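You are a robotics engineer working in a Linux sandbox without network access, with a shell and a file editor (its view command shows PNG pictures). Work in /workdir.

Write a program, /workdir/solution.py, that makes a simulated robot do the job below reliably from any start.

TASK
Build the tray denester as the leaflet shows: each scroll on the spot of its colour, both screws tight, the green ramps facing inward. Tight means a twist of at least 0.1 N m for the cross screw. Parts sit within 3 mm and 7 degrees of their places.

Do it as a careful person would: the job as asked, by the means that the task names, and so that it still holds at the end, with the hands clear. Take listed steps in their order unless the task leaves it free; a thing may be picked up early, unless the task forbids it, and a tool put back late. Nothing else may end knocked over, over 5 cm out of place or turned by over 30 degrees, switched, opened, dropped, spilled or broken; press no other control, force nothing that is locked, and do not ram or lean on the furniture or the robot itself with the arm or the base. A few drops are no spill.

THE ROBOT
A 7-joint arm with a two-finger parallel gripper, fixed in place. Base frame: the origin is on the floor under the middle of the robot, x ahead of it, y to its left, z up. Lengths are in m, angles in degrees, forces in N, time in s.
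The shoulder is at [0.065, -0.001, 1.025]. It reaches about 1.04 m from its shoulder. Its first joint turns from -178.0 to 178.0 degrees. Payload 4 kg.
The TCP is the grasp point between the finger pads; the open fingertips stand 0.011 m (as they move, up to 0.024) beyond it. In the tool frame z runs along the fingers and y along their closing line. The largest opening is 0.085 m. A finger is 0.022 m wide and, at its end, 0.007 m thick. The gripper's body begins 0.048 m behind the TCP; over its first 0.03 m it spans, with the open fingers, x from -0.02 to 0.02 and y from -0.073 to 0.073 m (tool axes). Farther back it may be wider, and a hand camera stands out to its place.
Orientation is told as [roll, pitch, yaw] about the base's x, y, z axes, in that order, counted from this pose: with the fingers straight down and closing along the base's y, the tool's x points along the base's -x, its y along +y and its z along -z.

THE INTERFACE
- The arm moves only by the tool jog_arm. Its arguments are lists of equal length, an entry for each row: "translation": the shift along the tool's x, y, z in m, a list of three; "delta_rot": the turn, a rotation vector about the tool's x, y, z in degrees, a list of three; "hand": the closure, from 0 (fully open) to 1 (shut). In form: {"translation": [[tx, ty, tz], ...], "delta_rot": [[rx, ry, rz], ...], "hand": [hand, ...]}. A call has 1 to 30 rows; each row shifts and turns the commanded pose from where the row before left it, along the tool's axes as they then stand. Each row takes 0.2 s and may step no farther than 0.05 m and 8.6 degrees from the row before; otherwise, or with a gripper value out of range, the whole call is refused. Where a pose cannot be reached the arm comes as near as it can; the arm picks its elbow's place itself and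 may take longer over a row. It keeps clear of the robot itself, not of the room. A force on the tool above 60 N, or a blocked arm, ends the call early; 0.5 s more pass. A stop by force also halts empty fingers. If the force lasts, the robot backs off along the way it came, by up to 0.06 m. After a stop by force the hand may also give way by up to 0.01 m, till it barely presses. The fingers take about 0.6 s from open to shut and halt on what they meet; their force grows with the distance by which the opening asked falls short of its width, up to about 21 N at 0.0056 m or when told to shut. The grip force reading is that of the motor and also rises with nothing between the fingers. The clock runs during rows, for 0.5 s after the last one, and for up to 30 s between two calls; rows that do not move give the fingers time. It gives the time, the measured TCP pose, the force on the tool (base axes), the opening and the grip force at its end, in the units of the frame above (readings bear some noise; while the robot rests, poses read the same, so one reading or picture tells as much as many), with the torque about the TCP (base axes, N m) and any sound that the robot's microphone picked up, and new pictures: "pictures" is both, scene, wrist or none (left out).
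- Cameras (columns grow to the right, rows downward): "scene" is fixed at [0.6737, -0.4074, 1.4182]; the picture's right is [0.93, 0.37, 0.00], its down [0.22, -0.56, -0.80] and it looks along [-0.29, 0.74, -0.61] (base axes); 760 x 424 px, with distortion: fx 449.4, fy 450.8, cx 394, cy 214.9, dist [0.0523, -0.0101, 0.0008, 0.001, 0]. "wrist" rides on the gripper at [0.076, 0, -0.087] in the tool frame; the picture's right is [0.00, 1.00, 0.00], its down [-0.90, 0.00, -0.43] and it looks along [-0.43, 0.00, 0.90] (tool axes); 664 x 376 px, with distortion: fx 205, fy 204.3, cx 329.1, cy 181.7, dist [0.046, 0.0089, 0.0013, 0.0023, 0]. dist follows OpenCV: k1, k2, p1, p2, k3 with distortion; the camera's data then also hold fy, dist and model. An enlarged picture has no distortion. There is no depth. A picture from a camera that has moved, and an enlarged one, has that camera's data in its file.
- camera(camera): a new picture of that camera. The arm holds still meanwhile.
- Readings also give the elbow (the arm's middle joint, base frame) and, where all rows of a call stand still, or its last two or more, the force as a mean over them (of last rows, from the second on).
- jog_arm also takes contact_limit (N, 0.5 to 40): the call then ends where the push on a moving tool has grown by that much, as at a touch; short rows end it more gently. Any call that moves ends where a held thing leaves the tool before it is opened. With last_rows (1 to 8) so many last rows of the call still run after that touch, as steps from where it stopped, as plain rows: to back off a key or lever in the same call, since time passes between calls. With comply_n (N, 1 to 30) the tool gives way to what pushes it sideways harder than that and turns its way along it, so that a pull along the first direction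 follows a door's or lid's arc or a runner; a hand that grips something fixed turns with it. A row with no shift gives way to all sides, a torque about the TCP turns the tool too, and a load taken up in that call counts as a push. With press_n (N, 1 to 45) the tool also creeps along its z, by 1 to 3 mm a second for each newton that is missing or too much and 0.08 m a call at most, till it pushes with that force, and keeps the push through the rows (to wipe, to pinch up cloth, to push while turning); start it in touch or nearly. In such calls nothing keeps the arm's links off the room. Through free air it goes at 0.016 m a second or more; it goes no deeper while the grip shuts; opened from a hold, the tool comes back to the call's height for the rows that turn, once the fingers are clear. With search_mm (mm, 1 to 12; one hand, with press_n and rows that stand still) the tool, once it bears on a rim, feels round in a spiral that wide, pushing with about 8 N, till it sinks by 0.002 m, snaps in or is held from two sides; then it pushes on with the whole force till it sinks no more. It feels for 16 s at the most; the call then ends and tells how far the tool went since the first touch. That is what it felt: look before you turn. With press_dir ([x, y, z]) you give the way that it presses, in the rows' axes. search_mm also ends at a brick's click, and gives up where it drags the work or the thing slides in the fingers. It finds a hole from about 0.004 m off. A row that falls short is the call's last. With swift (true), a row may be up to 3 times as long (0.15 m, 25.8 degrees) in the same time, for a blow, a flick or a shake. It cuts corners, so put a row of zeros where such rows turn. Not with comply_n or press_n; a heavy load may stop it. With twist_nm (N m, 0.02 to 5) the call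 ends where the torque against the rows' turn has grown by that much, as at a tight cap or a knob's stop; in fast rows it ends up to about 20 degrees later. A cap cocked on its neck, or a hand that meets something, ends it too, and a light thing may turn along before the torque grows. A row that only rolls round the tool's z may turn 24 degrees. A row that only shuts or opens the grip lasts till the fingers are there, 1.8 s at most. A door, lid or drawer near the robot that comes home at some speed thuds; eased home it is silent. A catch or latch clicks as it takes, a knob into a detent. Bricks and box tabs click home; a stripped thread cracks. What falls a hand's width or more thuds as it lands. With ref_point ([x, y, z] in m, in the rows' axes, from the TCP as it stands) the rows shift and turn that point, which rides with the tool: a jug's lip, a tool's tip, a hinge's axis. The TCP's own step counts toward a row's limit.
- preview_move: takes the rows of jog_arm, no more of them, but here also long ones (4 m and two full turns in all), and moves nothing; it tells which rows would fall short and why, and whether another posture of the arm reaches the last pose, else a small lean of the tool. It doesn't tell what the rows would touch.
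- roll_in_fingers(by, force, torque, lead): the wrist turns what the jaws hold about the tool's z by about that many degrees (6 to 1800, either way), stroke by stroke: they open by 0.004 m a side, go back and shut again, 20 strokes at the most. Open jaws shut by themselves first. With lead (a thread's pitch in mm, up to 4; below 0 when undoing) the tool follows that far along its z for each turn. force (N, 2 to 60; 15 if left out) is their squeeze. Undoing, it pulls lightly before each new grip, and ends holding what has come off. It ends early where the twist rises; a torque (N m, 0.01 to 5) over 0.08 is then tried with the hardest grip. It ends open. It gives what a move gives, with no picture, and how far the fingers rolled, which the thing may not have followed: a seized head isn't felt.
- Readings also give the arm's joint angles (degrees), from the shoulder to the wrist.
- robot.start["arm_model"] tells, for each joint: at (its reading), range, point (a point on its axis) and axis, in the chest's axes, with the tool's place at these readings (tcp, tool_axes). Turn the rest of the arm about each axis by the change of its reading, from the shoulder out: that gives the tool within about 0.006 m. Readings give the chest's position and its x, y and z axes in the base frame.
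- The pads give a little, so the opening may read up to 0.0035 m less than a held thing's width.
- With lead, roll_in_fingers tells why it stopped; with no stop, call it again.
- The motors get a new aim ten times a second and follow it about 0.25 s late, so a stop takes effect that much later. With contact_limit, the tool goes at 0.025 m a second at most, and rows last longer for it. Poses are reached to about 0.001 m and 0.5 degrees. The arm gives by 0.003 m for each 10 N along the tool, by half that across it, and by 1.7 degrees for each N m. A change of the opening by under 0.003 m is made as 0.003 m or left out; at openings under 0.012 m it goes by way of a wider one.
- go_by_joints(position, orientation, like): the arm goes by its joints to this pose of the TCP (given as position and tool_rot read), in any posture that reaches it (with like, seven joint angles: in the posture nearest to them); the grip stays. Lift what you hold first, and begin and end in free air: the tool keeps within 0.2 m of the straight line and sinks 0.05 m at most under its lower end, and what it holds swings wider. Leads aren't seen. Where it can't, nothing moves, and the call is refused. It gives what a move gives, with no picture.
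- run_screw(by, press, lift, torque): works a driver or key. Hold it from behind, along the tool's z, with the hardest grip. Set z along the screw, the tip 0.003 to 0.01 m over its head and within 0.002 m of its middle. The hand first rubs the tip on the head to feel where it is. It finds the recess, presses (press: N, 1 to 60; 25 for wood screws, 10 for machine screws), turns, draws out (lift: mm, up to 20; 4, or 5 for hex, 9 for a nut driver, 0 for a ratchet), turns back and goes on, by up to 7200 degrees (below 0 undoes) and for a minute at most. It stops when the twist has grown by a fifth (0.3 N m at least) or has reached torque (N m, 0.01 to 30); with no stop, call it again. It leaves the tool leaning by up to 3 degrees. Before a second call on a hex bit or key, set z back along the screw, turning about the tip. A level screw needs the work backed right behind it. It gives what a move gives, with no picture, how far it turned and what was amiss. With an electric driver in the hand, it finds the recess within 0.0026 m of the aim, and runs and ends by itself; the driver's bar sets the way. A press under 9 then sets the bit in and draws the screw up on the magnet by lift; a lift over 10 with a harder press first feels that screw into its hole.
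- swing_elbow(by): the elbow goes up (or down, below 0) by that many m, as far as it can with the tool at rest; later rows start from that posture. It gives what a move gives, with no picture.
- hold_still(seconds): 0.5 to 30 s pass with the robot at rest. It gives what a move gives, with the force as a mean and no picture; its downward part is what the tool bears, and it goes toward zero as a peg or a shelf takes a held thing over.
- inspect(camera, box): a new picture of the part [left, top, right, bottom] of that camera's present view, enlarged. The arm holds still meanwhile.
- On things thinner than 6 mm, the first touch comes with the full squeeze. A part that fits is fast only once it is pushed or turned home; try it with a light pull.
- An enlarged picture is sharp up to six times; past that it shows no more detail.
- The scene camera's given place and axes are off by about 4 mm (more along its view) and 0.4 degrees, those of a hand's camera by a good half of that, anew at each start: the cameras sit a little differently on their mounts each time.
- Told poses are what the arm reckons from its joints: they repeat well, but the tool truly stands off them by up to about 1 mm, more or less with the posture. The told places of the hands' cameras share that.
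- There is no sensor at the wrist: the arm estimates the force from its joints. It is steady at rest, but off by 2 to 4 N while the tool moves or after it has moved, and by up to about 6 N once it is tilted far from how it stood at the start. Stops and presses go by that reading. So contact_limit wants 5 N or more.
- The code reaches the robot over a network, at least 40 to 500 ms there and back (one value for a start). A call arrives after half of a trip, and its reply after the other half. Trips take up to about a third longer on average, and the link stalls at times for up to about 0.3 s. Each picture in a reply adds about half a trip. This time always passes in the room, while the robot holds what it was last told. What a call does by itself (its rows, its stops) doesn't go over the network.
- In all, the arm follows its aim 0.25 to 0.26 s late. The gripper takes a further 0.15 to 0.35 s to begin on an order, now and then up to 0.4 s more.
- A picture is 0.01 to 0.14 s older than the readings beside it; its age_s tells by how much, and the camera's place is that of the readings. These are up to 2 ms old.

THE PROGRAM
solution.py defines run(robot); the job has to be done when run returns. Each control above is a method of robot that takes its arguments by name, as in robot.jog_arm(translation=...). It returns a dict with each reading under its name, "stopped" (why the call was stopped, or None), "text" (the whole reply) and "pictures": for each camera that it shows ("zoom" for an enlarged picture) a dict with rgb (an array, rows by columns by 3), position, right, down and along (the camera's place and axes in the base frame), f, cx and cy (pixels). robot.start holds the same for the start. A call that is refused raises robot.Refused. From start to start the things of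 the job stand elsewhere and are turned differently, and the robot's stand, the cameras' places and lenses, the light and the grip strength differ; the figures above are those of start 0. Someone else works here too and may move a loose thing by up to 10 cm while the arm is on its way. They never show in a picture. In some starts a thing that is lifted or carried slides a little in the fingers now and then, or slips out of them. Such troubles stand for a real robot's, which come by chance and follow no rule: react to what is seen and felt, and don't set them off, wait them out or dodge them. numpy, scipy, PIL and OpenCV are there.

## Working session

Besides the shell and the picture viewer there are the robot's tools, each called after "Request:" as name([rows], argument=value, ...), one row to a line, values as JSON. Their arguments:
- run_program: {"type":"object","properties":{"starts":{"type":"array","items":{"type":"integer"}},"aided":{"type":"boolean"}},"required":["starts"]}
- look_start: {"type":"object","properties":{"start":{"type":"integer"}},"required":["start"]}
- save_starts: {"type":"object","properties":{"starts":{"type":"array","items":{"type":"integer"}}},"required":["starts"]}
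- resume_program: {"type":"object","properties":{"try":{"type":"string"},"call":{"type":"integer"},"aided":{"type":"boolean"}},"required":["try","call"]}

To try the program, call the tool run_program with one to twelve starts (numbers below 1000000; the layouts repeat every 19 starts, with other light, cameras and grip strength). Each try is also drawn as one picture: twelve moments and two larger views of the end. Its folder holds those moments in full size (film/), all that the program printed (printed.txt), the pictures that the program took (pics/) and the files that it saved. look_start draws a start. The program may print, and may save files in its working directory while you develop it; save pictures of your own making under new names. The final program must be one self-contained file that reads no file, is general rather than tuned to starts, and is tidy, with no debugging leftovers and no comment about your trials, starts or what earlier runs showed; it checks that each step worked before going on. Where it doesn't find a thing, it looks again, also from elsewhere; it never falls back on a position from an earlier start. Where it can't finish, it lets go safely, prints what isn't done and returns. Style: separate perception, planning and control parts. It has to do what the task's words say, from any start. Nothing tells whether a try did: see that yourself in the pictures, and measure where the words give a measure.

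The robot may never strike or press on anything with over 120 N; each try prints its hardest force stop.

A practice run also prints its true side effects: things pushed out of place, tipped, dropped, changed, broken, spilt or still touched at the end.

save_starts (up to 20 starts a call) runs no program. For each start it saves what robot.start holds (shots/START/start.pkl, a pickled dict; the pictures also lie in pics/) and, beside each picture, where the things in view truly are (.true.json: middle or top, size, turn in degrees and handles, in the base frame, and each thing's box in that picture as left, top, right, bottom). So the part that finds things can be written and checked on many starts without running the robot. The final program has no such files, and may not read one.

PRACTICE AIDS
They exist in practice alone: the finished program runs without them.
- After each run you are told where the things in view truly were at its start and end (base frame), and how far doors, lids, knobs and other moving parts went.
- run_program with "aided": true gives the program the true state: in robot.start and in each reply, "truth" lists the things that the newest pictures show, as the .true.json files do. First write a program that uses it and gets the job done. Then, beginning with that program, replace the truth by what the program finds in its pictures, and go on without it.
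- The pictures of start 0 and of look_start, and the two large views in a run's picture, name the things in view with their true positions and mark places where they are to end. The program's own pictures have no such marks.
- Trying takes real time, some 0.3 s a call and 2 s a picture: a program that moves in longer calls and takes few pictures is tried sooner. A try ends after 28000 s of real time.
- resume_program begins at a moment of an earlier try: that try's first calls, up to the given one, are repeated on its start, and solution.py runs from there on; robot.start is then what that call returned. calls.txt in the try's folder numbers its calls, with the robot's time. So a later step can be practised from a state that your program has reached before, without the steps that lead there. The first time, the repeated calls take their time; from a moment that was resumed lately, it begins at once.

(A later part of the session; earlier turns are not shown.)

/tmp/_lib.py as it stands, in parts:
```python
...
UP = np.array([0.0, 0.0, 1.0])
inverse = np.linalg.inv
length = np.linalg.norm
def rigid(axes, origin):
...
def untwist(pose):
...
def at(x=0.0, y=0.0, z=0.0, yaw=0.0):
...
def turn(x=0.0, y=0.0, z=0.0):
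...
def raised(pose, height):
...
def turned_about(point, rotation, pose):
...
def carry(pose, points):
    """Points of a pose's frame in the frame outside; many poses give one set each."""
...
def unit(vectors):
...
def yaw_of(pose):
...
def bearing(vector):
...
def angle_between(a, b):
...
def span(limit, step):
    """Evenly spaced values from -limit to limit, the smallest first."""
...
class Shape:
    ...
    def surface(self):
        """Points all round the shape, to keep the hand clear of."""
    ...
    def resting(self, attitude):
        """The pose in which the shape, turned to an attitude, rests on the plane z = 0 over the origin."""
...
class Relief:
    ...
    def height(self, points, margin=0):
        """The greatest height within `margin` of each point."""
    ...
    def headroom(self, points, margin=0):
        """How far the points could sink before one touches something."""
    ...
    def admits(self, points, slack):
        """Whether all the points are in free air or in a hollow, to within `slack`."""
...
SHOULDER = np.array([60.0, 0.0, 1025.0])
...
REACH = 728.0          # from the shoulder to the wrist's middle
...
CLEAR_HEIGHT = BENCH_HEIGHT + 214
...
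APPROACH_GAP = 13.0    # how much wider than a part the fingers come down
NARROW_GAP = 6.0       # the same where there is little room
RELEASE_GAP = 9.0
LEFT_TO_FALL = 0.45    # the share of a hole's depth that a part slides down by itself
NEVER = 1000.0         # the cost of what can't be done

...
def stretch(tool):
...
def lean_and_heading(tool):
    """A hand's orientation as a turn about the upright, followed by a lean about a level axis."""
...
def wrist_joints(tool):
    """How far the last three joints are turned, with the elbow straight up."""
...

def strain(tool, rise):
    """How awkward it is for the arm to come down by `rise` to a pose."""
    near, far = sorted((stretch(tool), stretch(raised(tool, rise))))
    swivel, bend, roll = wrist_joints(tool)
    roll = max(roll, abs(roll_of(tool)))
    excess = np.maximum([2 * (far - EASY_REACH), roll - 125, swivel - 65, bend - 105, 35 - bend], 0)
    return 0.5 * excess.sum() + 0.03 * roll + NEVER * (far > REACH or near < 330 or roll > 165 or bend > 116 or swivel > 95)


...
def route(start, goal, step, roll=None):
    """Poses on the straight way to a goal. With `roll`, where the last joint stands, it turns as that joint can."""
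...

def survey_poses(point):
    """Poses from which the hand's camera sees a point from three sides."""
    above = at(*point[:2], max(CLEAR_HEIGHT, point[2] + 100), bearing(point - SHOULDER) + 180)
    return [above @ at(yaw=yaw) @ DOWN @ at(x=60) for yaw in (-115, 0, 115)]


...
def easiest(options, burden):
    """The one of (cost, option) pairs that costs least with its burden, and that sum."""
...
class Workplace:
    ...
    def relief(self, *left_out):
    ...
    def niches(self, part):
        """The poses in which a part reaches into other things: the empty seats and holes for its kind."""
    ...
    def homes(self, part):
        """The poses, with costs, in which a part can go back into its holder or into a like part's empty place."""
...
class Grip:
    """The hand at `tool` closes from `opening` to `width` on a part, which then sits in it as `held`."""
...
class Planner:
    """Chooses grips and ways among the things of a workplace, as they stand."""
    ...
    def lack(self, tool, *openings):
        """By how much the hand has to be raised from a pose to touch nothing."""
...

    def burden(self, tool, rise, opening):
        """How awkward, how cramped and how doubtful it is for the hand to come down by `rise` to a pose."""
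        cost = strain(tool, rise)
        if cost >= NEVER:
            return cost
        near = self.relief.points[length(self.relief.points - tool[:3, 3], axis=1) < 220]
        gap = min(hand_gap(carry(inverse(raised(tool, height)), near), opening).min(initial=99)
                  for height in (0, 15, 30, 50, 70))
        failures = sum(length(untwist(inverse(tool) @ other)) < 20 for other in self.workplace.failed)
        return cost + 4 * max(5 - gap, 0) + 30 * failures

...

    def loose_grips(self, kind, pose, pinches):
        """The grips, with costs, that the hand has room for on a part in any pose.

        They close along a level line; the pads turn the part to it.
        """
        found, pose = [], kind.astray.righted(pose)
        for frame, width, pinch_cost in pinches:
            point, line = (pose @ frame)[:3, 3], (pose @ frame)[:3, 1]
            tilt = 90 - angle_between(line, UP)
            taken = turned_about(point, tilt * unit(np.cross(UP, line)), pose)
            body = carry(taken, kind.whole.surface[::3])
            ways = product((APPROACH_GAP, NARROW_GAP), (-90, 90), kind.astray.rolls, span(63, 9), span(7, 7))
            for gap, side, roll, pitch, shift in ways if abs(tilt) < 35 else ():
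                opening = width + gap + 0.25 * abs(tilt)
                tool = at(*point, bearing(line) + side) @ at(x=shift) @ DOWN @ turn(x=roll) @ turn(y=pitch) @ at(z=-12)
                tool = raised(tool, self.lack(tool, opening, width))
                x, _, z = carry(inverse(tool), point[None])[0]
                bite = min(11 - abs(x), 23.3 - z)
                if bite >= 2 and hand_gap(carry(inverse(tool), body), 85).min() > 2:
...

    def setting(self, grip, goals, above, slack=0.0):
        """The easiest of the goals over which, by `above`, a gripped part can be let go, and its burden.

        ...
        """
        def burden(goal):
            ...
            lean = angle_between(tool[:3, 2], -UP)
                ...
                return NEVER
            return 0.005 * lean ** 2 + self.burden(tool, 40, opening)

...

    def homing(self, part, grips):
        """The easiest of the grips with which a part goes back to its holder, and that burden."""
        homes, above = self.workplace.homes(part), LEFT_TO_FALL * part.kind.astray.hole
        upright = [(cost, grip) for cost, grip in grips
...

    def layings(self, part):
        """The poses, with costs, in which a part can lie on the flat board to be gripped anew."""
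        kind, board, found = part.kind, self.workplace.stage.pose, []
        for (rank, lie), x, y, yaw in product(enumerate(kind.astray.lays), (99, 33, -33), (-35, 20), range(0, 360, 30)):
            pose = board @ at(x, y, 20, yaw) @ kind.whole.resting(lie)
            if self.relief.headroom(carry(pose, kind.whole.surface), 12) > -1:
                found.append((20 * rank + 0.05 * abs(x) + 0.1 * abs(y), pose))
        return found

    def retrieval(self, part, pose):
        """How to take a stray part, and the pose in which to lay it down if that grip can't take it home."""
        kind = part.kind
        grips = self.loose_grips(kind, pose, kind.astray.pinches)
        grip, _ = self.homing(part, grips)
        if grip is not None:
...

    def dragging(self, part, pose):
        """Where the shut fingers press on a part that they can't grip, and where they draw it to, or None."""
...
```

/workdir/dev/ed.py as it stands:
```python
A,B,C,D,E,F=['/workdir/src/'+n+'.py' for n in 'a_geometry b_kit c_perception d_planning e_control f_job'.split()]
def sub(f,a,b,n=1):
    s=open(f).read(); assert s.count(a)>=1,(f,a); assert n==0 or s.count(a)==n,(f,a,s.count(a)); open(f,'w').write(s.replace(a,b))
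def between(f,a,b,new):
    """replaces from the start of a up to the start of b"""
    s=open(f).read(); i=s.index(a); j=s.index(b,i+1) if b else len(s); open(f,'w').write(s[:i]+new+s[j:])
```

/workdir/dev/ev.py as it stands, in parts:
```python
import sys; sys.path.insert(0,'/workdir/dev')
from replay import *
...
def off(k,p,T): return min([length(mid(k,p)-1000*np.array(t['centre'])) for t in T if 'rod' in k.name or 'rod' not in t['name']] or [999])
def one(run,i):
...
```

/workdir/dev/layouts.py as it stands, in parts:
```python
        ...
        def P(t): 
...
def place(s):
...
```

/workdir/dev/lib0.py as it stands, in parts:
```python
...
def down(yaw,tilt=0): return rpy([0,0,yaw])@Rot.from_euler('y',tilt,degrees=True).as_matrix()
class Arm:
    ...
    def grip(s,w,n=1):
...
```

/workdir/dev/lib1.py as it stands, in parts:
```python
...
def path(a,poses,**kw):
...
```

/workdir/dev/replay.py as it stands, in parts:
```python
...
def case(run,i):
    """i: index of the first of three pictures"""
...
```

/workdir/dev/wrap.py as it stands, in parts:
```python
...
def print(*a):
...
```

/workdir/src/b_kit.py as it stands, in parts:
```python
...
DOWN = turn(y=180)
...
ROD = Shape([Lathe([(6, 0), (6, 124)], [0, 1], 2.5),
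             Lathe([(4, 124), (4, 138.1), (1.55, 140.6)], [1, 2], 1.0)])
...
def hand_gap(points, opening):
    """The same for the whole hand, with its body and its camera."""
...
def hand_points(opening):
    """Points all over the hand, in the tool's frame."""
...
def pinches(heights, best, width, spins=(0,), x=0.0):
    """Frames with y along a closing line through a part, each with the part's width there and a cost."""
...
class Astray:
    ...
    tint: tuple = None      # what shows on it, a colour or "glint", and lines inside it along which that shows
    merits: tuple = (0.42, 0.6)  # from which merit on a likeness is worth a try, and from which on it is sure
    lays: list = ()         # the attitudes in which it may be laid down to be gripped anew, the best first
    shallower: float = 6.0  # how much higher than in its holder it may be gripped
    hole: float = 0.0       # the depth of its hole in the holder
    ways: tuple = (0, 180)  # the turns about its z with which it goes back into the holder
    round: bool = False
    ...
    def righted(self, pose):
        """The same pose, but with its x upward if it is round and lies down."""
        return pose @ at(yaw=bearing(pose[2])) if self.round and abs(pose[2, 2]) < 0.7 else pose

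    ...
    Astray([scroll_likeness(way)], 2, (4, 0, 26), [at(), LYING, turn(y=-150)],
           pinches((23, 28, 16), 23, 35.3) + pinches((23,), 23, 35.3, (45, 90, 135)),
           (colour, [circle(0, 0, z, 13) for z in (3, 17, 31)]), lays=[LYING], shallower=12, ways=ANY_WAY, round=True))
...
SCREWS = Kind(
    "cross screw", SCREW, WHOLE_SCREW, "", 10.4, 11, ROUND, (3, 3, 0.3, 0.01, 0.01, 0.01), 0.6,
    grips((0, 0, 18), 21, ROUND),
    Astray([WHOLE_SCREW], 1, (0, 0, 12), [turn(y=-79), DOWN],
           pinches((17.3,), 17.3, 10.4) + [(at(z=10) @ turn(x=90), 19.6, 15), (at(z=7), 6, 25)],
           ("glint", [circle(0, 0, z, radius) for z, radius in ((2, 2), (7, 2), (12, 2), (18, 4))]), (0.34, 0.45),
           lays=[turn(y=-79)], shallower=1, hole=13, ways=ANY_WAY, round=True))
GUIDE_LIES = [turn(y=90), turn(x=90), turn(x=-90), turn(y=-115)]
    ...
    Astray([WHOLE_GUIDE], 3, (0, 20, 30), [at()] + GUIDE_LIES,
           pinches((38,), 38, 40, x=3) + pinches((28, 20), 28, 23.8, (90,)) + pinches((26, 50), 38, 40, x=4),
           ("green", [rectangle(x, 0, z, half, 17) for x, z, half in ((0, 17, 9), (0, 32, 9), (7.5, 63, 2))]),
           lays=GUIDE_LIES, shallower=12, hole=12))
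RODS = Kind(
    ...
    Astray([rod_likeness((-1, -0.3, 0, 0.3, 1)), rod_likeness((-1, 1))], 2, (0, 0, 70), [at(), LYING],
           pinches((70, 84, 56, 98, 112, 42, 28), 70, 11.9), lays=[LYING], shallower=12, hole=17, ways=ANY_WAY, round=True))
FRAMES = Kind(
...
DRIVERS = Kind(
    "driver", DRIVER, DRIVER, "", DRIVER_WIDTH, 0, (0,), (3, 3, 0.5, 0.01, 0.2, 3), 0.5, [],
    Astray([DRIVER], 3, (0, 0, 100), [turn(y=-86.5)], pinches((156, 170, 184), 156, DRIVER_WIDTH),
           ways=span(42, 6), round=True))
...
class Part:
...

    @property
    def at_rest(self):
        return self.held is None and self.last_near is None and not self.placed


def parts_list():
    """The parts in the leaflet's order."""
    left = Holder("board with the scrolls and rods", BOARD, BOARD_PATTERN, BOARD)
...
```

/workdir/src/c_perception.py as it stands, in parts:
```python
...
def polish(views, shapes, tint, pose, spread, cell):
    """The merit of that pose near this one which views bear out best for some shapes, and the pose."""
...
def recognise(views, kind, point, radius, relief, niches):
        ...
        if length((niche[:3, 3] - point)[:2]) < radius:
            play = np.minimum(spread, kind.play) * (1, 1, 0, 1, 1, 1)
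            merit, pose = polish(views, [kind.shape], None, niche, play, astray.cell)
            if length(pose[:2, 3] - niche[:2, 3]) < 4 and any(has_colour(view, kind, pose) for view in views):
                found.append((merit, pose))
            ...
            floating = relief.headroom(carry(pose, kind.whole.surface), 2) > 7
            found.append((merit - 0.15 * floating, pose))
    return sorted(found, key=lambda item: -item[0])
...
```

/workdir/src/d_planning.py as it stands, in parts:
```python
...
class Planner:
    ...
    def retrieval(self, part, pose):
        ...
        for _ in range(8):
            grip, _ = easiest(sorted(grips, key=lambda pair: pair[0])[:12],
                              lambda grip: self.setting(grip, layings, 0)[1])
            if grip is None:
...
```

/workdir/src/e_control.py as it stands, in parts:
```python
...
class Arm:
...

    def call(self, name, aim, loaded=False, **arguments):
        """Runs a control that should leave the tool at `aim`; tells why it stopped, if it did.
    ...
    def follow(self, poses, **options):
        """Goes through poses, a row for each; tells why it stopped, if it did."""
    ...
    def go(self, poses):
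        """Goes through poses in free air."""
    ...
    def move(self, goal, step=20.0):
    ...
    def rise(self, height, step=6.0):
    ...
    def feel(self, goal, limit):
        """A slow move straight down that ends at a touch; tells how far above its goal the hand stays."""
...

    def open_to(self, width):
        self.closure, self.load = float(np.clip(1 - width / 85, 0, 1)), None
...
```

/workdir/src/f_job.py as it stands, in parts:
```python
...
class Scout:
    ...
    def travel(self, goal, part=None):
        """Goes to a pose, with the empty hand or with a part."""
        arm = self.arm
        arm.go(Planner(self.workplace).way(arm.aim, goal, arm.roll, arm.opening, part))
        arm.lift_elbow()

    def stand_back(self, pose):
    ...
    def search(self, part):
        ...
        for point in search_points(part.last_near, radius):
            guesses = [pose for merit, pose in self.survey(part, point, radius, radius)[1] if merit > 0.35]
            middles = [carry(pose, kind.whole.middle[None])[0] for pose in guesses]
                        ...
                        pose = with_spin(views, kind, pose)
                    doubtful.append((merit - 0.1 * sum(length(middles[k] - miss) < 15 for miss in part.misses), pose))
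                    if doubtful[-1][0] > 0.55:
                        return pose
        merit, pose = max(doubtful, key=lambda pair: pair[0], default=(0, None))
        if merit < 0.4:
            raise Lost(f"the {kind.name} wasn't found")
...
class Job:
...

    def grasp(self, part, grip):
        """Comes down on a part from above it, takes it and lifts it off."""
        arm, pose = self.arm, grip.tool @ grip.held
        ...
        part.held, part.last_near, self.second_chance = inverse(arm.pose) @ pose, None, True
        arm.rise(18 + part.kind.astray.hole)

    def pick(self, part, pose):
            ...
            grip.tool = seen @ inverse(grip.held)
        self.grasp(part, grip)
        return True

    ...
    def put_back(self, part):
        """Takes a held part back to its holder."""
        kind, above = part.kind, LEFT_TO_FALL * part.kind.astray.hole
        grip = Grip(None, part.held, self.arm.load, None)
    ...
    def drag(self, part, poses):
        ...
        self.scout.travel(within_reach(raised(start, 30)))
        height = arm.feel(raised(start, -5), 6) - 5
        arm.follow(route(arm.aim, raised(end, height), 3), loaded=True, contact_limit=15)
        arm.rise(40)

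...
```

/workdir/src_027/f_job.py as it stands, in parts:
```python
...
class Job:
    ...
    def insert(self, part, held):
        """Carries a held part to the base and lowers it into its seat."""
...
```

```bash
cd /workdir; cat > /tmp/e2.py <<'EOF'
import sys; sys.path.insert(0,'/workdir/dev')
from ed import *
sub(B,'''    merits: tuple = (0.42, 0.6)  # from which merit on a likeness is worth a try, and from which on it is sure
''','''    faint: float = 0.0      # by how much its edges show less than those of other parts
''')
sub(B,"(0.34, 0.45),\n           lays=","\n           faint=0.15, lays=")
sub(B,"(18, 4))]), \n","(18, 4))]),\n")
sub(C,'''            play = np.minimum(spread, kind.play) * (1, 1, 0, 1, 1, 1)
            merit, pose = polish(views, [kind.shape], None, niche, play, astray.cell)
''','''            play = np.minimum(spread, 2 * np.array(kind.play)) * (1, 1, 0, 1, 1, 1)
            merit, pose = polish(views, astray.likenesses, None, niche, play, astray.cell)
''')
sub(C,'merit - 0.15 * floating','merit + astray.faint - 0.15 * floating')
# planning
sub(D,'''def strain(tool, rise):
    """How awkward it is for the arm to come down by `rise` to a pose."""
    near, far = sorted((stretch(tool), stretch(raised(tool, rise))))
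    swivel, bend, roll = wrist_joints(tool)
''','''def strain(tool, rise, may_flip):
    """How awkward it is for the arm to come down by `rise` to a pose; a nearly straight wrist may flip over there."""
    near, far = sorted((stretch(tool), stretch(raised(tool, rise))))
    swivel, bend, roll = wrist_joints(tool)
    if may_flip and swivel > 95 and bend < 60:
        swivel, roll = 95, 180 - roll
''')
sub(D,'''    def burden(self, tool, rise, opening):''','''    def burden(self, tool, rise, opening, may_flip=False):''')
sub(D,'cost = strain(tool, rise)','cost = strain(tool, rise, may_flip)')
sub(D,"return 0.005 * lean ** 2 + self.burden(tool, 40, opening)","return 0.005 * lean ** 2 + self.burden(tool, 40, opening, True)")
between(D,'    def loose_grips(','    def setting(','''    def loose_grips(self, kind, pose, pinches, rolls=(0,)):
        """The grips, with costs, that the hand has room for on a part in any pose.

        They close along a line that is off level by one of `rolls`; the pads turn the part to it.
        """
        found, pose = [], kind.astray.righted(pose)
        for (frame, width, pinch_cost), roll in product(pinches, rolls):
            point, line = (pose @ frame)[:3, 3], (pose @ frame)[:3, 1]
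            tilt, across = 90 - angle_between(line, UP) - roll, unit(np.cross(UP, line))
            taken = turned_about(point, tilt * across, pose)
            body, upright = carry(taken, kind.whole.surface[::3]), at(*point) @ turn(*-roll * across)
            ways = product((APPROACH_GAP, NARROW_GAP), (-90, 90), span(63, 9), span(7, 7))
            for gap, side, pitch, shift in ways if abs(tilt) < 35 else ():
                opening = width + gap + (0 if kind.astray.round else 0.3) * abs(tilt)
                tool = upright @ at(yaw=bearing(line) + side) @ at(x=shift) @ DOWN @ turn(y=pitch) @ at(z=-12)
                tool = raised(tool, self.lack(tool, opening, width))
                x, _, z = carry(inverse(tool), point[None])[0]
                bite = min(11 - abs(x), 23.3 - z)
                if bite >= 2 and hand_gap(carry(inverse(tool), body), 85).min() > 2:
                    cost = pinch_cost + 0.3 * (abs(tilt) + abs(roll)) + APPROACH_GAP - gap + 0.005 * pitch ** 2 + 40 / bite
                    found.append((cost + self.burden(tool, 40, opening), Grip(tool, inverse(tool) @ taken, width, opening)))
        return [(cost, grip) for cost, grip in found if cost < NEVER]

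''')
sub(D,"found.append((20 * rank + 0.05 * abs(x) + 0.1 * abs(y), pose))","found.append((10 * rank + 0.05 * abs(x) + 0.1 * abs(y) + 15 * abs(pose[:3, 2] @ board[:3, 1]), pose))")
sub(D,'''        grips = self.loose_grips(kind, pose, kind.astray.pinches)
''','''        grips = self.loose_grips(kind, pose, kind.astray.pinches, span(20, 10) if kind is DRIVERS else (0,))
        grips = grips or self.loose_grips(kind, pose, kind.astray.pinches, (-8, 8, -16, 16))
''')
sub(D,'''    def dragging(self''','''    def freeing(self, part, grip):
        """Poses of the hand that draw a gripped part out from under the base's plate, if it reaches in there."""
        body = carry(grip.held, part.kind.whole.surface[::2])
        if self.relief.headroom(carry(grip.tool, body)) < -8:
            moves = product(span(80, 8), span(80, 8), (1, 14, 28), span(45, 15))
            for *shift, yaw in sorted(moves, key=length):
                goal = at(*shift) @ turned_about(grip.tool[:3, 3], (0, 0, yaw), grip.tool)
                if self.relief.headroom(carry(goal, body), 3) > -2 and stretch(goal) < REACH:
                    way = route(grip.tool, goal, 3)
                    if all(self.relief.admits(carry(pose, body), 4) and self.lack(pose, grip.width) < 1 for pose in way):
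                        return way
        return []

    def dragging(self''')
sub(D,'''def survey_poses(point):''','''def home_posture(tool):
    """A pose high up and near the robot on a hand's side of it, and the arm's usual joint angles there."""
    side = bearing(tool[:3, 3] - SHOULDER)
    return at(*SHOULDER, side) @ at(440, 0, 50, 180) @ DOWN, [side, 20, 0, 85, 0, 75, 0]


def survey_poses(point):''')
# control
sub(E,'''    def call(self, name''','''    @property
    def contorted(self):
        """Whether the wrist has flipped over or the elbow has sunk aside."""
        _, _, elbow, _, swivel, bend, _ = self.reading["joint angles"]
        return bend < 0 or abs(swivel) > 120 or abs(elbow) > 80

    def call(self, name''')
sub(E,'''    def open_to(self''','''    def straighten(self):
        """Takes the empty hand up and in, and there brings the arm back to its usual posture."""
        home, joints = home_posture(self.aim)
        self.rise(max(CLEAR_HEIGHT + 30 - self.aim[2, 3], 0), 20)
        self.move(rigid(self.aim[:3, :3], home[:3, 3]), 30)
        angles = Rotation.from_matrix((home @ DOWN)[:3, :3]).as_euler("xyz", degrees=True)
        self.call("go_by_joints", home, position=(home[:3, 3] / 1000).tolist(), orientation=angles.tolist(), like=joints)

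    def open_to(self''')
# job
sub(F,'''        arm = self.arm
        arm.go(Planner(self.workplace).way(''','''        arm = self.arm
        if part is None and arm.contorted:
            arm.straighten()
        arm.go(Planner(self.workplace).way(''')
sub(F,'''    def grasp(self, part, grip):
        """Comes down on a part from above it, takes it and lifts it off."""''','''    def grasp(self, part, grip, way_out=()):
        """Comes down on a part from above it, takes it, draws it along a way if there is one, and lifts it off."""''')
sub(F,'''        arm.rise(18 + part.kind.astray.hole)''','''        if way_out:
            arm.follow(way_out, contact_limit=15)
        arm.rise(18 + part.kind.astray.hole)''')
sub(F,'''        self.grasp(part, grip)
        if laid is None:''','''        self.grasp(part, grip, planner.freeing(part, grip))
        if laid is None:''')
sub(F,'''        height = arm.feel(raised(start, -5), 6) - 5
        arm.follow(route(arm.aim, raised(end, height), 3), loaded=True, contact_limit=15)
''','''        pressing = arm.feel(raised(start, -5), 6) - 7.5
        arm.follow([raised(start, pressing)], loaded=True)
        arm.follow(route(arm.aim, raised(end, pressing), 3), loaded=True, contact_limit=15)
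''')
sub(F,'if merit > 0.35]','if merit > 0.4]')
sub(F,'length(middles[k] - miss) < 15 for','length(middles[k] - miss) < 15 + size / 2 for')
sub(F,'doubtful[-1][0] > 0.55','doubtful[-1][0] > 0.6')
sub(F,'if merit < 0.4:','if merit < 0.42:')
EOF
python /tmp/e2.py && { python dev/ev.py 36:78 21:95 20:125,220 33:125 > /tmp/o1.txt 2>&1 & cat > /tmp/t1.py <<'EOF'
import sys; sys.path.insert(0,'/workdir/dev')
from replay import *
import ev
for run,i in (('030_start30',132),('030_start28',121),('030_start32',41),('030_start30',27),('030_start30',35),('030_start36',78),('030_start21',117)):
    views,w,part,r,T=case(run,i); pose=r['found'][0][1] if i not in(41,27,35) else ev.one(run,i)[0][1]; pl=Planner(w,part); t=time.time()
    g,laid=pl.retrieval(part,pose)
    print(run,i,'none' if g is None else (('home' if laid is None else 'lay'),g.width,g.opening,np.round(lean_and_heading(g.tool)[0]),[np.round(untwist(inverse(w.base)@x)) for x in [g.tool]+pl.freeing(part,g)[-1:]]),'%.0fs'%(time.time()-t), pl.dragging(part,pose) is not None,flush=True)
EOF
sleep 2; python /tmp/t1.py; wait; cat /tmp/o1.txt; }
```

```text
030_start30 132 ('lay', 23.8, np.float64(36.87888120866985), array([ 11., -14.,   0.]), [array([ 211.,   45.,    1., -124., -112.,  -20.])]) 1s False
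030_start28 121 none 0s True
32 41 bearing bar r42 old 0.36 z0.03 off77 | TRUE 0.92 z1.00 off1 | FALSE ('0.56 z1.00 off40', [464.0, 319.0, 746.0]) 32s
030_start32 41 none 1s False
30 27 yellow scroll r34 old 0.74 z0.75 off16 | TRUE 0.90 z-0.76 off1 | FALSE ('0.77 z0.75 off15', [512.0, 414.0, 771.0]) 23s
030_start30 27 none 0s True
30 35 yellow scroll r34 old 0.79 z0.99 off15 | TRUE 0.94 z-1.00 off1 | FALSE ('0.63 z0.99 off16', [214.0, 486.0, 800.0]) 21s
030_start30 35 none 1s True
030_start36 78 none 1s False
030_start21 117 none 1s False
36 78 cross screw r25 old 0.38 z0.19 off2 | TRUE 0.63 z0.13 off1 | FALSE ('0.46 z0.74 off10', [598.0, 154.0, 773.0]) 12s
21 95 cross screw r90 old 0.73 z0.98 off35 | TRUE 0.75 z-0.82 off3 | FALSE ('0.63 z-0.94 off93', [490.0, 263.0, 750.0]) 23s
20 125 guide rod r135 old 0.55 z0.08 off151 | TRUE 0.67 z0.99 off1 | FALSE ('0.49 z0.99 off10', [553.0, 433.0, 823.0]) 44s
20 220 guide rod r48 old 0.59 z0.99 off15 | TRUE - | FALSE ('0.61 z0.99 off14', [551.0, 435.0, 827.0]) 26s
33 125 end guide r36 old 0.95 z1.00 off1 | TRUE 0.88 z1.00 off1 | FALSE ('0.44 z0.93 off8', [657.0, 66.0, 789.0]) 23s
```

```bash
cd /workdir; cat > /tmp/t1.py <<'EOF'
import sys; sys.path.insert(0,'/workdir/dev')
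from replay import *
for run,i in (('030_start36',78),('030_start21',117),('030_start28',121)):
    views,w,part,r,T=case(run,i); pose=r['found'][0][1]; pl=Planner(w,part); k=part.kind
    print(run,i,np.round(untwist(inverse(w.base)@pose)),'headroom',pl.relief.headroom(carry(pose,k.whole.surface)),np.round(carry(pose,np.array([[0,0,17.3],[0,0,7]])),1)[:,2])
    for p in k.astray.pinches:
        g=pl.loose_grips(k,pose,[p]); g2=pl.loose_grips(k,pose,[p],(-8,8,-16,16))
        print('  ',p[1],len(g),len(g2))
    if k is SCREWS:
        lay=pl.layings(part); goal=sorted(lay,key=lambda x:x[0])[0][1]; gg=pl.loose_grips(k,goal,k.astray.pinches[:2]); print('   laid',len(gg),pl.homing(part,gg)[1])
EOF
python /tmp/t1.py
```

```text
030_start36 78 [237. -76.  -9. -25. -75.  -3.] headroom -1.4066735578310272 [764.6 762.7]
   10.4 0 0
   19.6 0 0
   6 0 0
   laid 16 1000.0
030_start21 117 [219. -97.  -9. -19. -75. -26.] headroom -1.3939544822648031 [765.1 762.8]
   10.4 0 0
   19.6 0 0
   6 0 0
   laid 16 1000.0
030_start28 121 [ 26. -10. -11. -77. -54.  55.] headroom -0.8177979318843427 [759.2 759. ]
   40 0 0
   23.8 0 0
   23.8 0 0
   40 0 0
   40 0 0
```

```bash
cd /workdir; cat > /tmp/t1.py <<'EOF'
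import sys; sys.path.insert(0,'/workdir/dev')
from replay import *
import collections
views,w,part,r,T=case('030_start36',78); pose=r['found'][0][1]; pl=Planner(w,part); k=part.kind
lay=pl.layings(part); homes=w.homes(part)
for c0,goal in sorted(lay,key=lambda x:x[0])[:2]:
  print(np.round(untwist(inverse(w.stage.pose)@goal)))
  for c,g in sorted(pl.loose_grips(k,goal,k.astray.pinches[:2]),key=lambda x:x[0]):
    t=[raised(h,5.85)@inverse(g.held) for _,h in homes]
    print('%.0f w%.0f lean pick %.0f home %.0f'%(c,g.width,angle_between(g.tool[:3,2],-UP),angle_between(t[0][:3,2],-UP)),'head',np.round(carry(g.held,np.array([[0,0,17.3]]))[0],1),'lack %.1f'%min(pl.lack(x,g.width+9,g.width) for x in t))
EOF
python /tmp/t1.py; python dev/stray_test.py 1 8 6
```

```text
[ 43. -35.  23.  -0. -79.  -0.]
28 w10 lean pick 18 home 61 head [ 3.   0.  21.2] lack 1.5
33 w10 lean pick 18 home 61 head [ 3.   0.  21.2] lack 1.5
38 w10 lean pick 18 home 61 head [-3.   0.  21.2] lack 1.5
41 w10 lean pick 36 home 115 head [ 6.5 -0.  21. ] lack 155.2
43 w10 lean pick 18 home 61 head [-3.   0.  21.2] lack 1.5
45 w10 lean pick 36 home 115 head [ 6.5 -0.  21. ] lack 155.2
48 w20 lean pick 0 home 90 head [-7.   7.3 20.2] lack 33.3
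49 w10 lean pick 36 home 115 head [-6.5  0.  21. ] lack 154.9
52 w10 lean pick 45 home 124 head [ 8. -0. 20.] lack 202.0
53 w10 lean pick 36 home 115 head [-6.5  0.  21. ] lack 154.9
53 w20 lean pick 9 home 90 head [ 8.5  7.3 20.6] lack 33.3
55 w10 lean pick 45 home 124 head [ 8. -0. 20.] lack 202.0
55 w20 lean pick 0 home 90 head [-7.   7.3 20.2] lack 33.3
60 w20 lean pick 9 home 90 head [ 8.5  7.3 20.6] lack 33.3
67 w10 lean pick 45 home 124 head [-8.  0. 20.] lack 201.7
70 w10 lean pick 45 home 124 head [-8.  0. 20.] lack 201.7
[ 23. -35.  23. 114.  -0. 139.]
31 w10 lean pick 18 home 61 head [-3.   0.  21.2] lack 1.5
31 w10 lean pick 18 home 61 head [ 3.   0.  21.2] lack 1.5
36 w10 lean pick 18 home 61 head [-3.   0.  21.2] lack 1.5
36 w10 lean pick 18 home 61 head [ 3.   0.  21.2] lack 1.5
40 w10 lean pick 36 home 115 head [ 6.5  0.  21. ] lack 155.2
43 w10 lean pick 36 home 115 head [ 6.5  0.  21. ] lack 155.2
46 w10 lean pick 45 home 124 head [ 8. -0. 20.] lack 202.0
48 w20 lean pick 0 home 90 head [-7.  -7.3 20.2] lack 33.3
49 w10 lean pick 45 home 124 head [ 8. -0. 20.] lack 202.0
53 w10 lean pick 36 home 115 head [-6.5 -0.  21. ] lack 154.9
53 w20 lean pick 9 home 90 head [ 8.5 -7.3 20.6] lack 31.6
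55 w20 lean pick 0 home 90 head [-7.  -7.3 20.2] lack 33.3
57 w10 lean pick 36 home 115 head [-6.5 -0.  21. ] lack 154.9
60 w10 lean pick 45 home 124 head [-8. -0. 20.] lack 201.7
60 w20 lean pick 9 home 90 head [ 8.5 -7.3 20.6] lack 31.6
63 w10 lean pick 45 home 124 head [-8. -0. 20.] lack 201.7
6 cross screw 0.8s {(0, 'NONE'): 1, (1, 'NONE'): 1, (1, 'drag'): 6} [('NONE', 8, 1, [46, 36, -20], 0), ('drag', 16, 1, [129, -14, -20], 0), ('drag', 9, 1, [-28, 14, -20], 32), ('NONE', 5, 0, [-41, 103, -25], 0), ('drag', 11, 1, [246, -78, 0], 10), ('drag', 15, 1, [163, -2, -20], 52), ('drag', 14, 1, [7, 12, -20], 0), ('drag', 15, 1, [28, 13, -20], 4)]
```

```bash
cd /workdir; cat > /tmp/e3.py <<'EOF'
import sys; sys.path.insert(0,'/workdir/dev')
from ed import *
sub(D,"span(63, 9), span(7, 7))","span(63, 9), span(10.5, 3.5))")
sub(D,"tool = raised(tool, self.lack(tool, opening, width))\n                x, _","tool = raised(tool, max(self.lack(tool, opening, width) - 1, 0))\n                x, _")
sub(D,"LEFT_TO_FALL = 0.45    # the share of a hole's depth that a part slides down by itself\n","")
sub(D,"self.workplace.homes(part), LEFT_TO_FALL * part.kind.astray.hole","self.workplace.homes(part), part.kind.astray.fall")
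sub(F,"part.kind, LEFT_TO_FALL * part.kind.astray.hole","part.kind, part.kind.astray.fall")
sub(B,'''    ways: tuple = (0, 180) ''','''    fall: float = 0.0       # how much of that it slides down by itself
    ways: tuple = (0, 180) ''')
sub(B,"hole=13,","hole=13, fall=8.5,"); sub(B,"hole=12)","hole=12, fall=5.5)"); sub(B,"hole=17,","hole=17, fall=7.5,")
sub(B,"if self.round and abs(pose[2, 2]) < 0.7 else","if self.round and pose[2, 2] < 0.7 else")
sub(B,"if it is round and lies down.","if it is round and doesn't stand upright.")
sub(D,'''        for (rank, lie), x, y, yaw in product(enumerate(kind.astray.lays), (99, 33, -33), (-35, 20), range(0, 360, 30)):
            pose = board @ at(x, y, 20, yaw) @ kind.whole.resting(lie)
''','''        for (rank, lie), x, y, yaw in product(enumerate(kind.astray.lays), (99, 33, -33), (-35, 20), range(0, 360, 30)):
            pose = board @ at(x, y, 20, yaw) @ kind.whole.resting(lie)
''')
sub(D,'''            taken = turned_about(point, tilt * across, pose)
''','''            taken = turned_about(point, tilt * across, pose)
            if kind.astray.round and pose[2, 2] < 0.7:
                taken = taken @ at(yaw=yaw_of(frame))
''')
sub(B,"pinches((23,), 23, 35.3, (45, 90, 135)),","pinches((23,), 23, 35.3, (45, -45, 90, -90)),")
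EOF
python /tmp/e3.py; cat > /tmp/t1.py <<'EOF'
import sys; sys.path.insert(0,'/workdir/dev')
from replay import *
views,w,part,r,T=case('030_start28',121); pose=r['found'][0][1]; pl=Planner(w,part); k=part.kind
frame,width,_=k.astray.pinches[1]; point,line=(pose@frame)[:3,3],(pose@frame)[:3,1]; across=unit(np.cross(UP,line)); B=inverse(w.base)
print('point',carry(B,point[None]).round(),'line',(B[:3,:3]@line).round(2))
for roll in (0,-8,8,-16,16):
  for side in (-90,90):
    tool=at(*point)@turn(*-roll*across)@at(yaw=bearing(line)+side)@DOWN@at(z=-12); hp=hand_points(30); P=carry(tool,hp); h=P[:,2]-pl.relief.height(P,2); j=h.argmin()
    print(roll,side,'lack %.0f'%-h[j],hp[j].round(),carry(B,P[j][None]).round(), 'line-z',tool[2,1].round(2))
EOF
python /tmp/t1.py; python dev/stray_test.py 1 12 6
```

```text
point [[ -0.  -0. -11.]] line [-0.34 -0.94  0.01]
0 -90 lack 19 [ 12.  49. -25.] [[ -5. -50.  26.]] line-z 0.0
0 90 lack 19 [-19. -49. -25.] [[  1. -53.  26.]] line-z 0.0
-8 -90 lack 35 [ 19.  49. -25.] [[ -1. -57.  19.]] line-z -0.14
-8 90 lack 35 [-19. -49. -25.] [[ -1. -57.  19.]] line-z 0.14
8 -90 lack 34 [-19. -49. -25.] [[ 0. 57. 19.]] line-z 0.14
8 90 lack 34 [ 19.  49. -25.] [[ 0. 57. 19.]] line-z -0.14
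-16 -90 lack 43 [ 19.  49. -25.] [[ -2. -60.  11.]] line-z -0.28
-16 90 lack 43 [-19. -49. -25.] [[ -2. -60.  11.]] line-z 0.28
16 -90 lack 43 [-19. -49. -25.] [[ 2. 60. 11.]] line-z 0.28
16 90 lack 43 [ 19.  49. -25.] [[ 2. 60. 11.]] line-z -0.28
6 cross screw 1.1s {(0, 'NONE'): 1, (1, 'NONE'): 2, (1, 'drag'): 9} [('NONE', 8, 1, [46, 36, -20], 0), ('drag', 16, 1, [129, -14, -20], 4), ('drag', 9, 1, [-28, 14, -20], 58), ('NONE', 5, 0, [-41, 103, -25], 0), ('drag', 11, 1, [246, -78, 0], 22), ('drag', 15, 1, [163, -2, -20], 82), ('drag', 14, 1, [7, 12, -20], 0), ('drag', 15, 1, [28, 13, -20], 16), ('drag', 13, 1, [0, 6, -20], 0), ('NONE', 6, 1, [115, 17, -20], 0), ('drag', 8, 1, [46, 25, -20], 0), ('drag', 12, 1, [152, -43, -20], 194)]
```

```bash
cd /workdir; cat > /tmp/e3.py <<'EOF'
import sys; sys.path.insert(0,'/workdir/dev')
from ed import *
sub(B,"pinches((26, 50), 38, 40, x=4),","pinches((26, 50), 38, 40, x=4)\n           + [(at(0, y, 26, 90), 23.8, 12) for y in (-13, 13)],")
sub(D,"self.setting(grip, layings, 0)","self.setting(grip, layings, 0, 3)",2)
EOF
python /tmp/e3.py; python dev/stray_test.py 2 24 6 > /tmp/o1.txt & sleep 2; python dev/stray_test.py 2 20 8 0; wait; cat /tmp/o1.txt
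```

```text
8 end guide 1.5s {(0, 'home'): 1, (0, 'pick'): 2, (1, 'drag'): 1, (1, 'home'): 2, (2, 'drag'): 1, (2, 'home'): 2, (2, 'lay'): 2, (3, 'home'): 2, (3, 'lay'): 3, (4, 'lay'): 4} [('drag', 8, 2, [-28, 10, -10], 0), ('drag', 13, 1, [1, -15, -18], 0)]
0 blue scroll 1.5s {(0, 'home'): 2, (0, 'pick'): 6, (1, 'home'): 2, (1, 'lay'): 3, (2, 'drag'): 2, (2, 'lay'): 5} [('drag', 4, 2, [-29, -23, -8], 0), ('drag', 3, 2, [-130, -147, -8], 212)]
6 cross screw 1.3s {(0, 'NONE'): 2, (0, 'drag'): 4, (0, 'home'): 3, (0, 'lay'): 3, (1, 'NONE'): 1, (1, 'drag'): 11} [('drag', 15, 1, [23, 10, -20], 0), ('drag', 14, 0, [101, 2, 5], 0), ('drag', 18, 1, [225, -152, 0], 99), ('NONE', 11, 1, [30, 40, -20], 0), ('drag', 11, 1, [130, -20, -20], 6), ('drag', 14, 1, [224, -111, 0], 79), ('drag', 14, 1, [220, -60, 0], 183), ('drag', 17, 0, [119, -63, -19], 0), ('drag', 16, 1, [35, 21, -20], 14), ('drag', 13, 1, [171, -36, -20], 0), ('drag', 0, 1, [-5, -3, -20], 0), ('NONE', 3, 0, [123, 17, -25], 0), ('NONE', 0, 0, [53, 4, -25], 0), ('drag', 4, 1, [15, 28, -20], 0), ('drag', 14, 1, [141, -33, -20], 146), ('drag', 8, 1, [152, -54, -20], 126), ('drag', 15, 0, [147, -97, -25], 0), ('drag', 12, 0, [189, -33, -25], 114)]
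```

```bash
cd /workdir; cat > /tmp/e3.py <<'EOF'
import sys; sys.path.insert(0,'/workdir/dev')
from ed import *
sub(D,'''easiest(sorted(grips, key=lambda pair: pair[0])[:12],
                              lambda grip''','''easiest(grips, lambda grip''')
EOF
python /tmp/e3.py; python dev/stray_test.py 2 24 6 > /tmp/o1.txt & sleep 2; python dev/stray_test.py 3 16 9 2 5 11; wait; cat /tmp/o1.txt
```

```text
9 end guide 1.6s {(0, 'pick'): 3, (1, 'home'): 2, (1, 'lay'): 1, (2, 'home'): 4, (2, 'lay'): 1, (3, 'home'): 4, (3, 'lay'): 1} []
2 yellow scroll 3.1s {(0, 'home'): 3, (0, 'pick'): 3, (1, 'home'): 1, (2, 'drag'): 3, (2, 'lay'): 6} [('drag', 2, 2, [-268, -149, 12], 278), ('drag', 11, 2, [-141, -113, -8], 312), ('drag', 18, 2, [-322, -101, 12], 92)]
5 bearing bar 0.4s {(0, 'home'): 3, (0, 'pick'): 4, (1, 'NONE'): 1, (1, 'drag'): 8} [('drag', 8, 1, [203, -90, 1], 0), ('drag', 14, 1, [159, -95, -19], 0), ('NONE', 9, 1, [153, -58, -19], 0), ('drag', 5, 1, [196, -93, 1], 0), ('drag', 13, 1, [25, -110, -19], 0), ('drag', 1, 1, [149, -133, -19], 0), ('drag', 13, 1, [176, -127, 1], 0), ('drag', 14, 1, [137, -151, -19], 0), ('drag', 3, 1, [178, -60, 1], 0)]
11 guide rod 1.5s {(0, 'pick'): 8, (1, 'drag'): 1, (1, 'home'): 5, (1, 'lay'): 2} [('drag', 9, 1, [-128, -34, -24], 0)]
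6 cross screw 1.5s {(0, 'NONE'): 2, (0, 'drag'): 3, (0, 'home'): 3, (0, 'lay'): 4, (1, 'NONE'): 1, (1, 'drag'): 10, (1, 'lay'): 1} [('drag', 15, 1, [23, 10, -20], 0), ('drag', 14, 0, [101, 2, 5], 0), ('drag', 18, 1, [225, -152, 0], 99), ('NONE', 11, 1, [30, 40, -20], 0), ('drag', 11, 1, [130, -20, -20], 6), ('drag', 14, 1, [220, -60, 0], 183), ('drag', 17, 0, [119, -63, -19], 0), ('drag', 16, 1, [35, 21, -20], 14), ('drag', 13, 1, [171, -36, -20], 0), ('drag', 0, 1, [-5, -3, -20], 0), ('NONE', 3, 0, [123, 17, -25], 0), ('NONE', 0, 0, [53, 4, -25], 0), ('drag', 4, 1, [15, 28, -20], 0), ('drag', 14, 1, [141, -33, -20], 146), ('drag', 8, 1, [152, -54, -20], 126), ('drag', 15, 0, [147, -97, -25], 0)]
```

```bash
cd /workdir; cat > /tmp/t1.py <<'EOF'
import sys; sys.path.insert(0,'/workdir/dev')
from layouts import *
for s,k,xy,h,li in ((11,2,(-141,-113),0,2),(14,6,(220,-60),20,1)):
  w=place(s); p=w.parts[k]
  for q in w.parts[:k]: q.placed=True
  p.last_near=np.zeros(3); pl=Planner(w,p); kind=p.kind
  for yaw in (0,120):
    pose=w.base@at(*xy,-30+h,yaw)@kind.whole.resting(kind.astray.lies[li])
    grips=pl.loose_grips(kind,pose,kind.astray.pinches); lay=pl.layings(p); print(s,yaw,len(grips),len(lay))
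    for _ in range(8):
        g,c=easiest(grips,lambda g:pl.setting(g,lay,0,3)[1])
        if g is None:
            best=sorted((min(angle_between((o@inverse(g.held))[:3,2],-UP) for _,o in lay[:12]),round(angle_between(g.tool[:3,2],-UP)),round(min(pl.lack(o@inverse(g.held),g.width+9,g.width) for _,o in lay[:24]),1)) for _,g in grips)
            print('   none',np.round(best[:6],1).tolist()); break
        goal,_=pl.setting(g,lay,0,3); gg=pl.loose_grips(kind,goal,kind.astray.pinches[:2]); hg=pl.homing(p,gg)
        print('  ',round(c),np.round(untwist(inverse(w.stage.pose)@goal))[:2],(inverse(w.stage.pose)@goal)[:3,2].round(1),len(gg),hg[1])
        if hg[0] is not None: break
        lay=[(c,o) for c,o in lay if not np.allclose(o[:3,:3],goal[:3,:3])]
EOF
python /tmp/t1.py
```

```text
11 0 290 36
   106 [ 21. -56.] [0.5 0.9 0. ] 292 1000.0
   none [[58.8, 9.0, 4.8], [58.8, 9.0, 5.0], [67.8, 0.0, 0.0], [67.8, 0.0, 4.1], [67.8, 0.0, 20.6], [67.8, 0.0, 25.7]]
11 120 280 36
   48 [123. -35.] [-1.  0.  0.] 244 61.8029620975326
14 0 187 36
   none [[56.0, 45.0, 10.1], [56.0, 45.0, 10.1], [56.0, 45.0, 13.6], [56.0, 45.0, 14.4], [56.0, 45.0, 17.0], [65.0, 36.0, 18.3]]
14 120 214 36
   108 [-42. -40.] [0.9 0.5 0.2] 56 1000.0
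   123 [-38. -44.] [0.5 0.9 0.2] 72 1000.0
   202 [108. -30.] [-0.9 -0.5  0.2] 84 36.98910910802856
```

```bash
cd /workdir; cat > /tmp/t1.py <<'EOF'
import sys; sys.path.insert(0,'/workdir/dev')
from replay import *
for i in (125,220):
  views,w,part,r,T=case('030_start20',i); k=part.kind; rel=w.relief(); print([t for t in T if t['centre'][2]>0.8])
  for v in views: v.screens=[(rel,np.eye(4))]
  for n in w.niches(part):
    if length((n[:3,3]-r['point'])[:2])<r['radius']:
        for sh in (k.astray.likenesses,k.astray.likenesses[1:],[ROD]):
            m,p=polish(views,sh,None,n,np.array([2,2,0,1.6,1.6,.02]),2); print(i,n[:3,3].round(),'%.2f'%m,untwist(inverse(n)@p).round(1))
EOF
python /tmp/t1.py
```

```text
[{'name': 'guide rod', 'centre': [0.555, 0.434, 0.814], 'size': [0.012, 0.012, 0.141], 'yaw': -98.0, 'tilt': 8, 'foot_top_z': [0.743, 0.884]}]
125 [567. 308. 743.] 0.39 [-4.4 -2.1 -0.1 -7.1  2.9 -0.2]
125 [567. 308. 743.] 0.20 [ 2.4 -4.8  0.2 -7.8  0.5  0. ]
125 [567. 308. 743.] 0.18 [-0.5  0.1 -0.4 -6.   1.1 -0. ]
125 [563. 374. 743.] 0.09 [-14.8  38.8   3.3  12.    1.4   0.6]
125 [563. 374. 743.] 0.07 [ 0.1  1.1  0.1 -1.2  3.3  0.1]
125 [563. 374. 743.] 0.07 [-11.4  11.    0.4   4.    2.   -0.1]
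125 [559. 440. 743.] 0.66 [-1.2  1.   0.5  5.2  5.3  0.1]
125 [559. 440. 743.] 0.80 [-0.9  1.1  0.7  5.2  5.2 -0.1]
125 [559. 440. 743.] 0.78 [-1.5  0.8  0.5  5.2  5.5  0.1]
125 [554. 506. 743.] 0.11 [ -2.1 -16.5   3.3 -18.    1.4  -1.5]
125 [554. 506. 743.] 0.06 [ 1.2  1.5  0.4  8.  -4.7  0.2]
125 [554. 506. 743.] 0.04 [ 1.   0.8  0.3  4.5 -4.6  0.1]
[{'name': 'guide rod', 'centre': [0.555, 0.434, 0.814], 'size': [0.012, 0.012, 0.141], 'yaw': -98.0, 'tilt': 8, 'foot_top_z': [0.743, 0.884]}]
220 [559. 440. 743.] 0.66 [-1.1  1.7  0.5  5.5  5.2 -0.1]
220 [559. 440. 743.] 0.44 [ 1.1 -1.1  0.1  0.6  2.8  0. ]
220 [559. 440. 743.] 0.44 [ 1.3 -1.1  0.2  0.9  2.8 -0.1]
```

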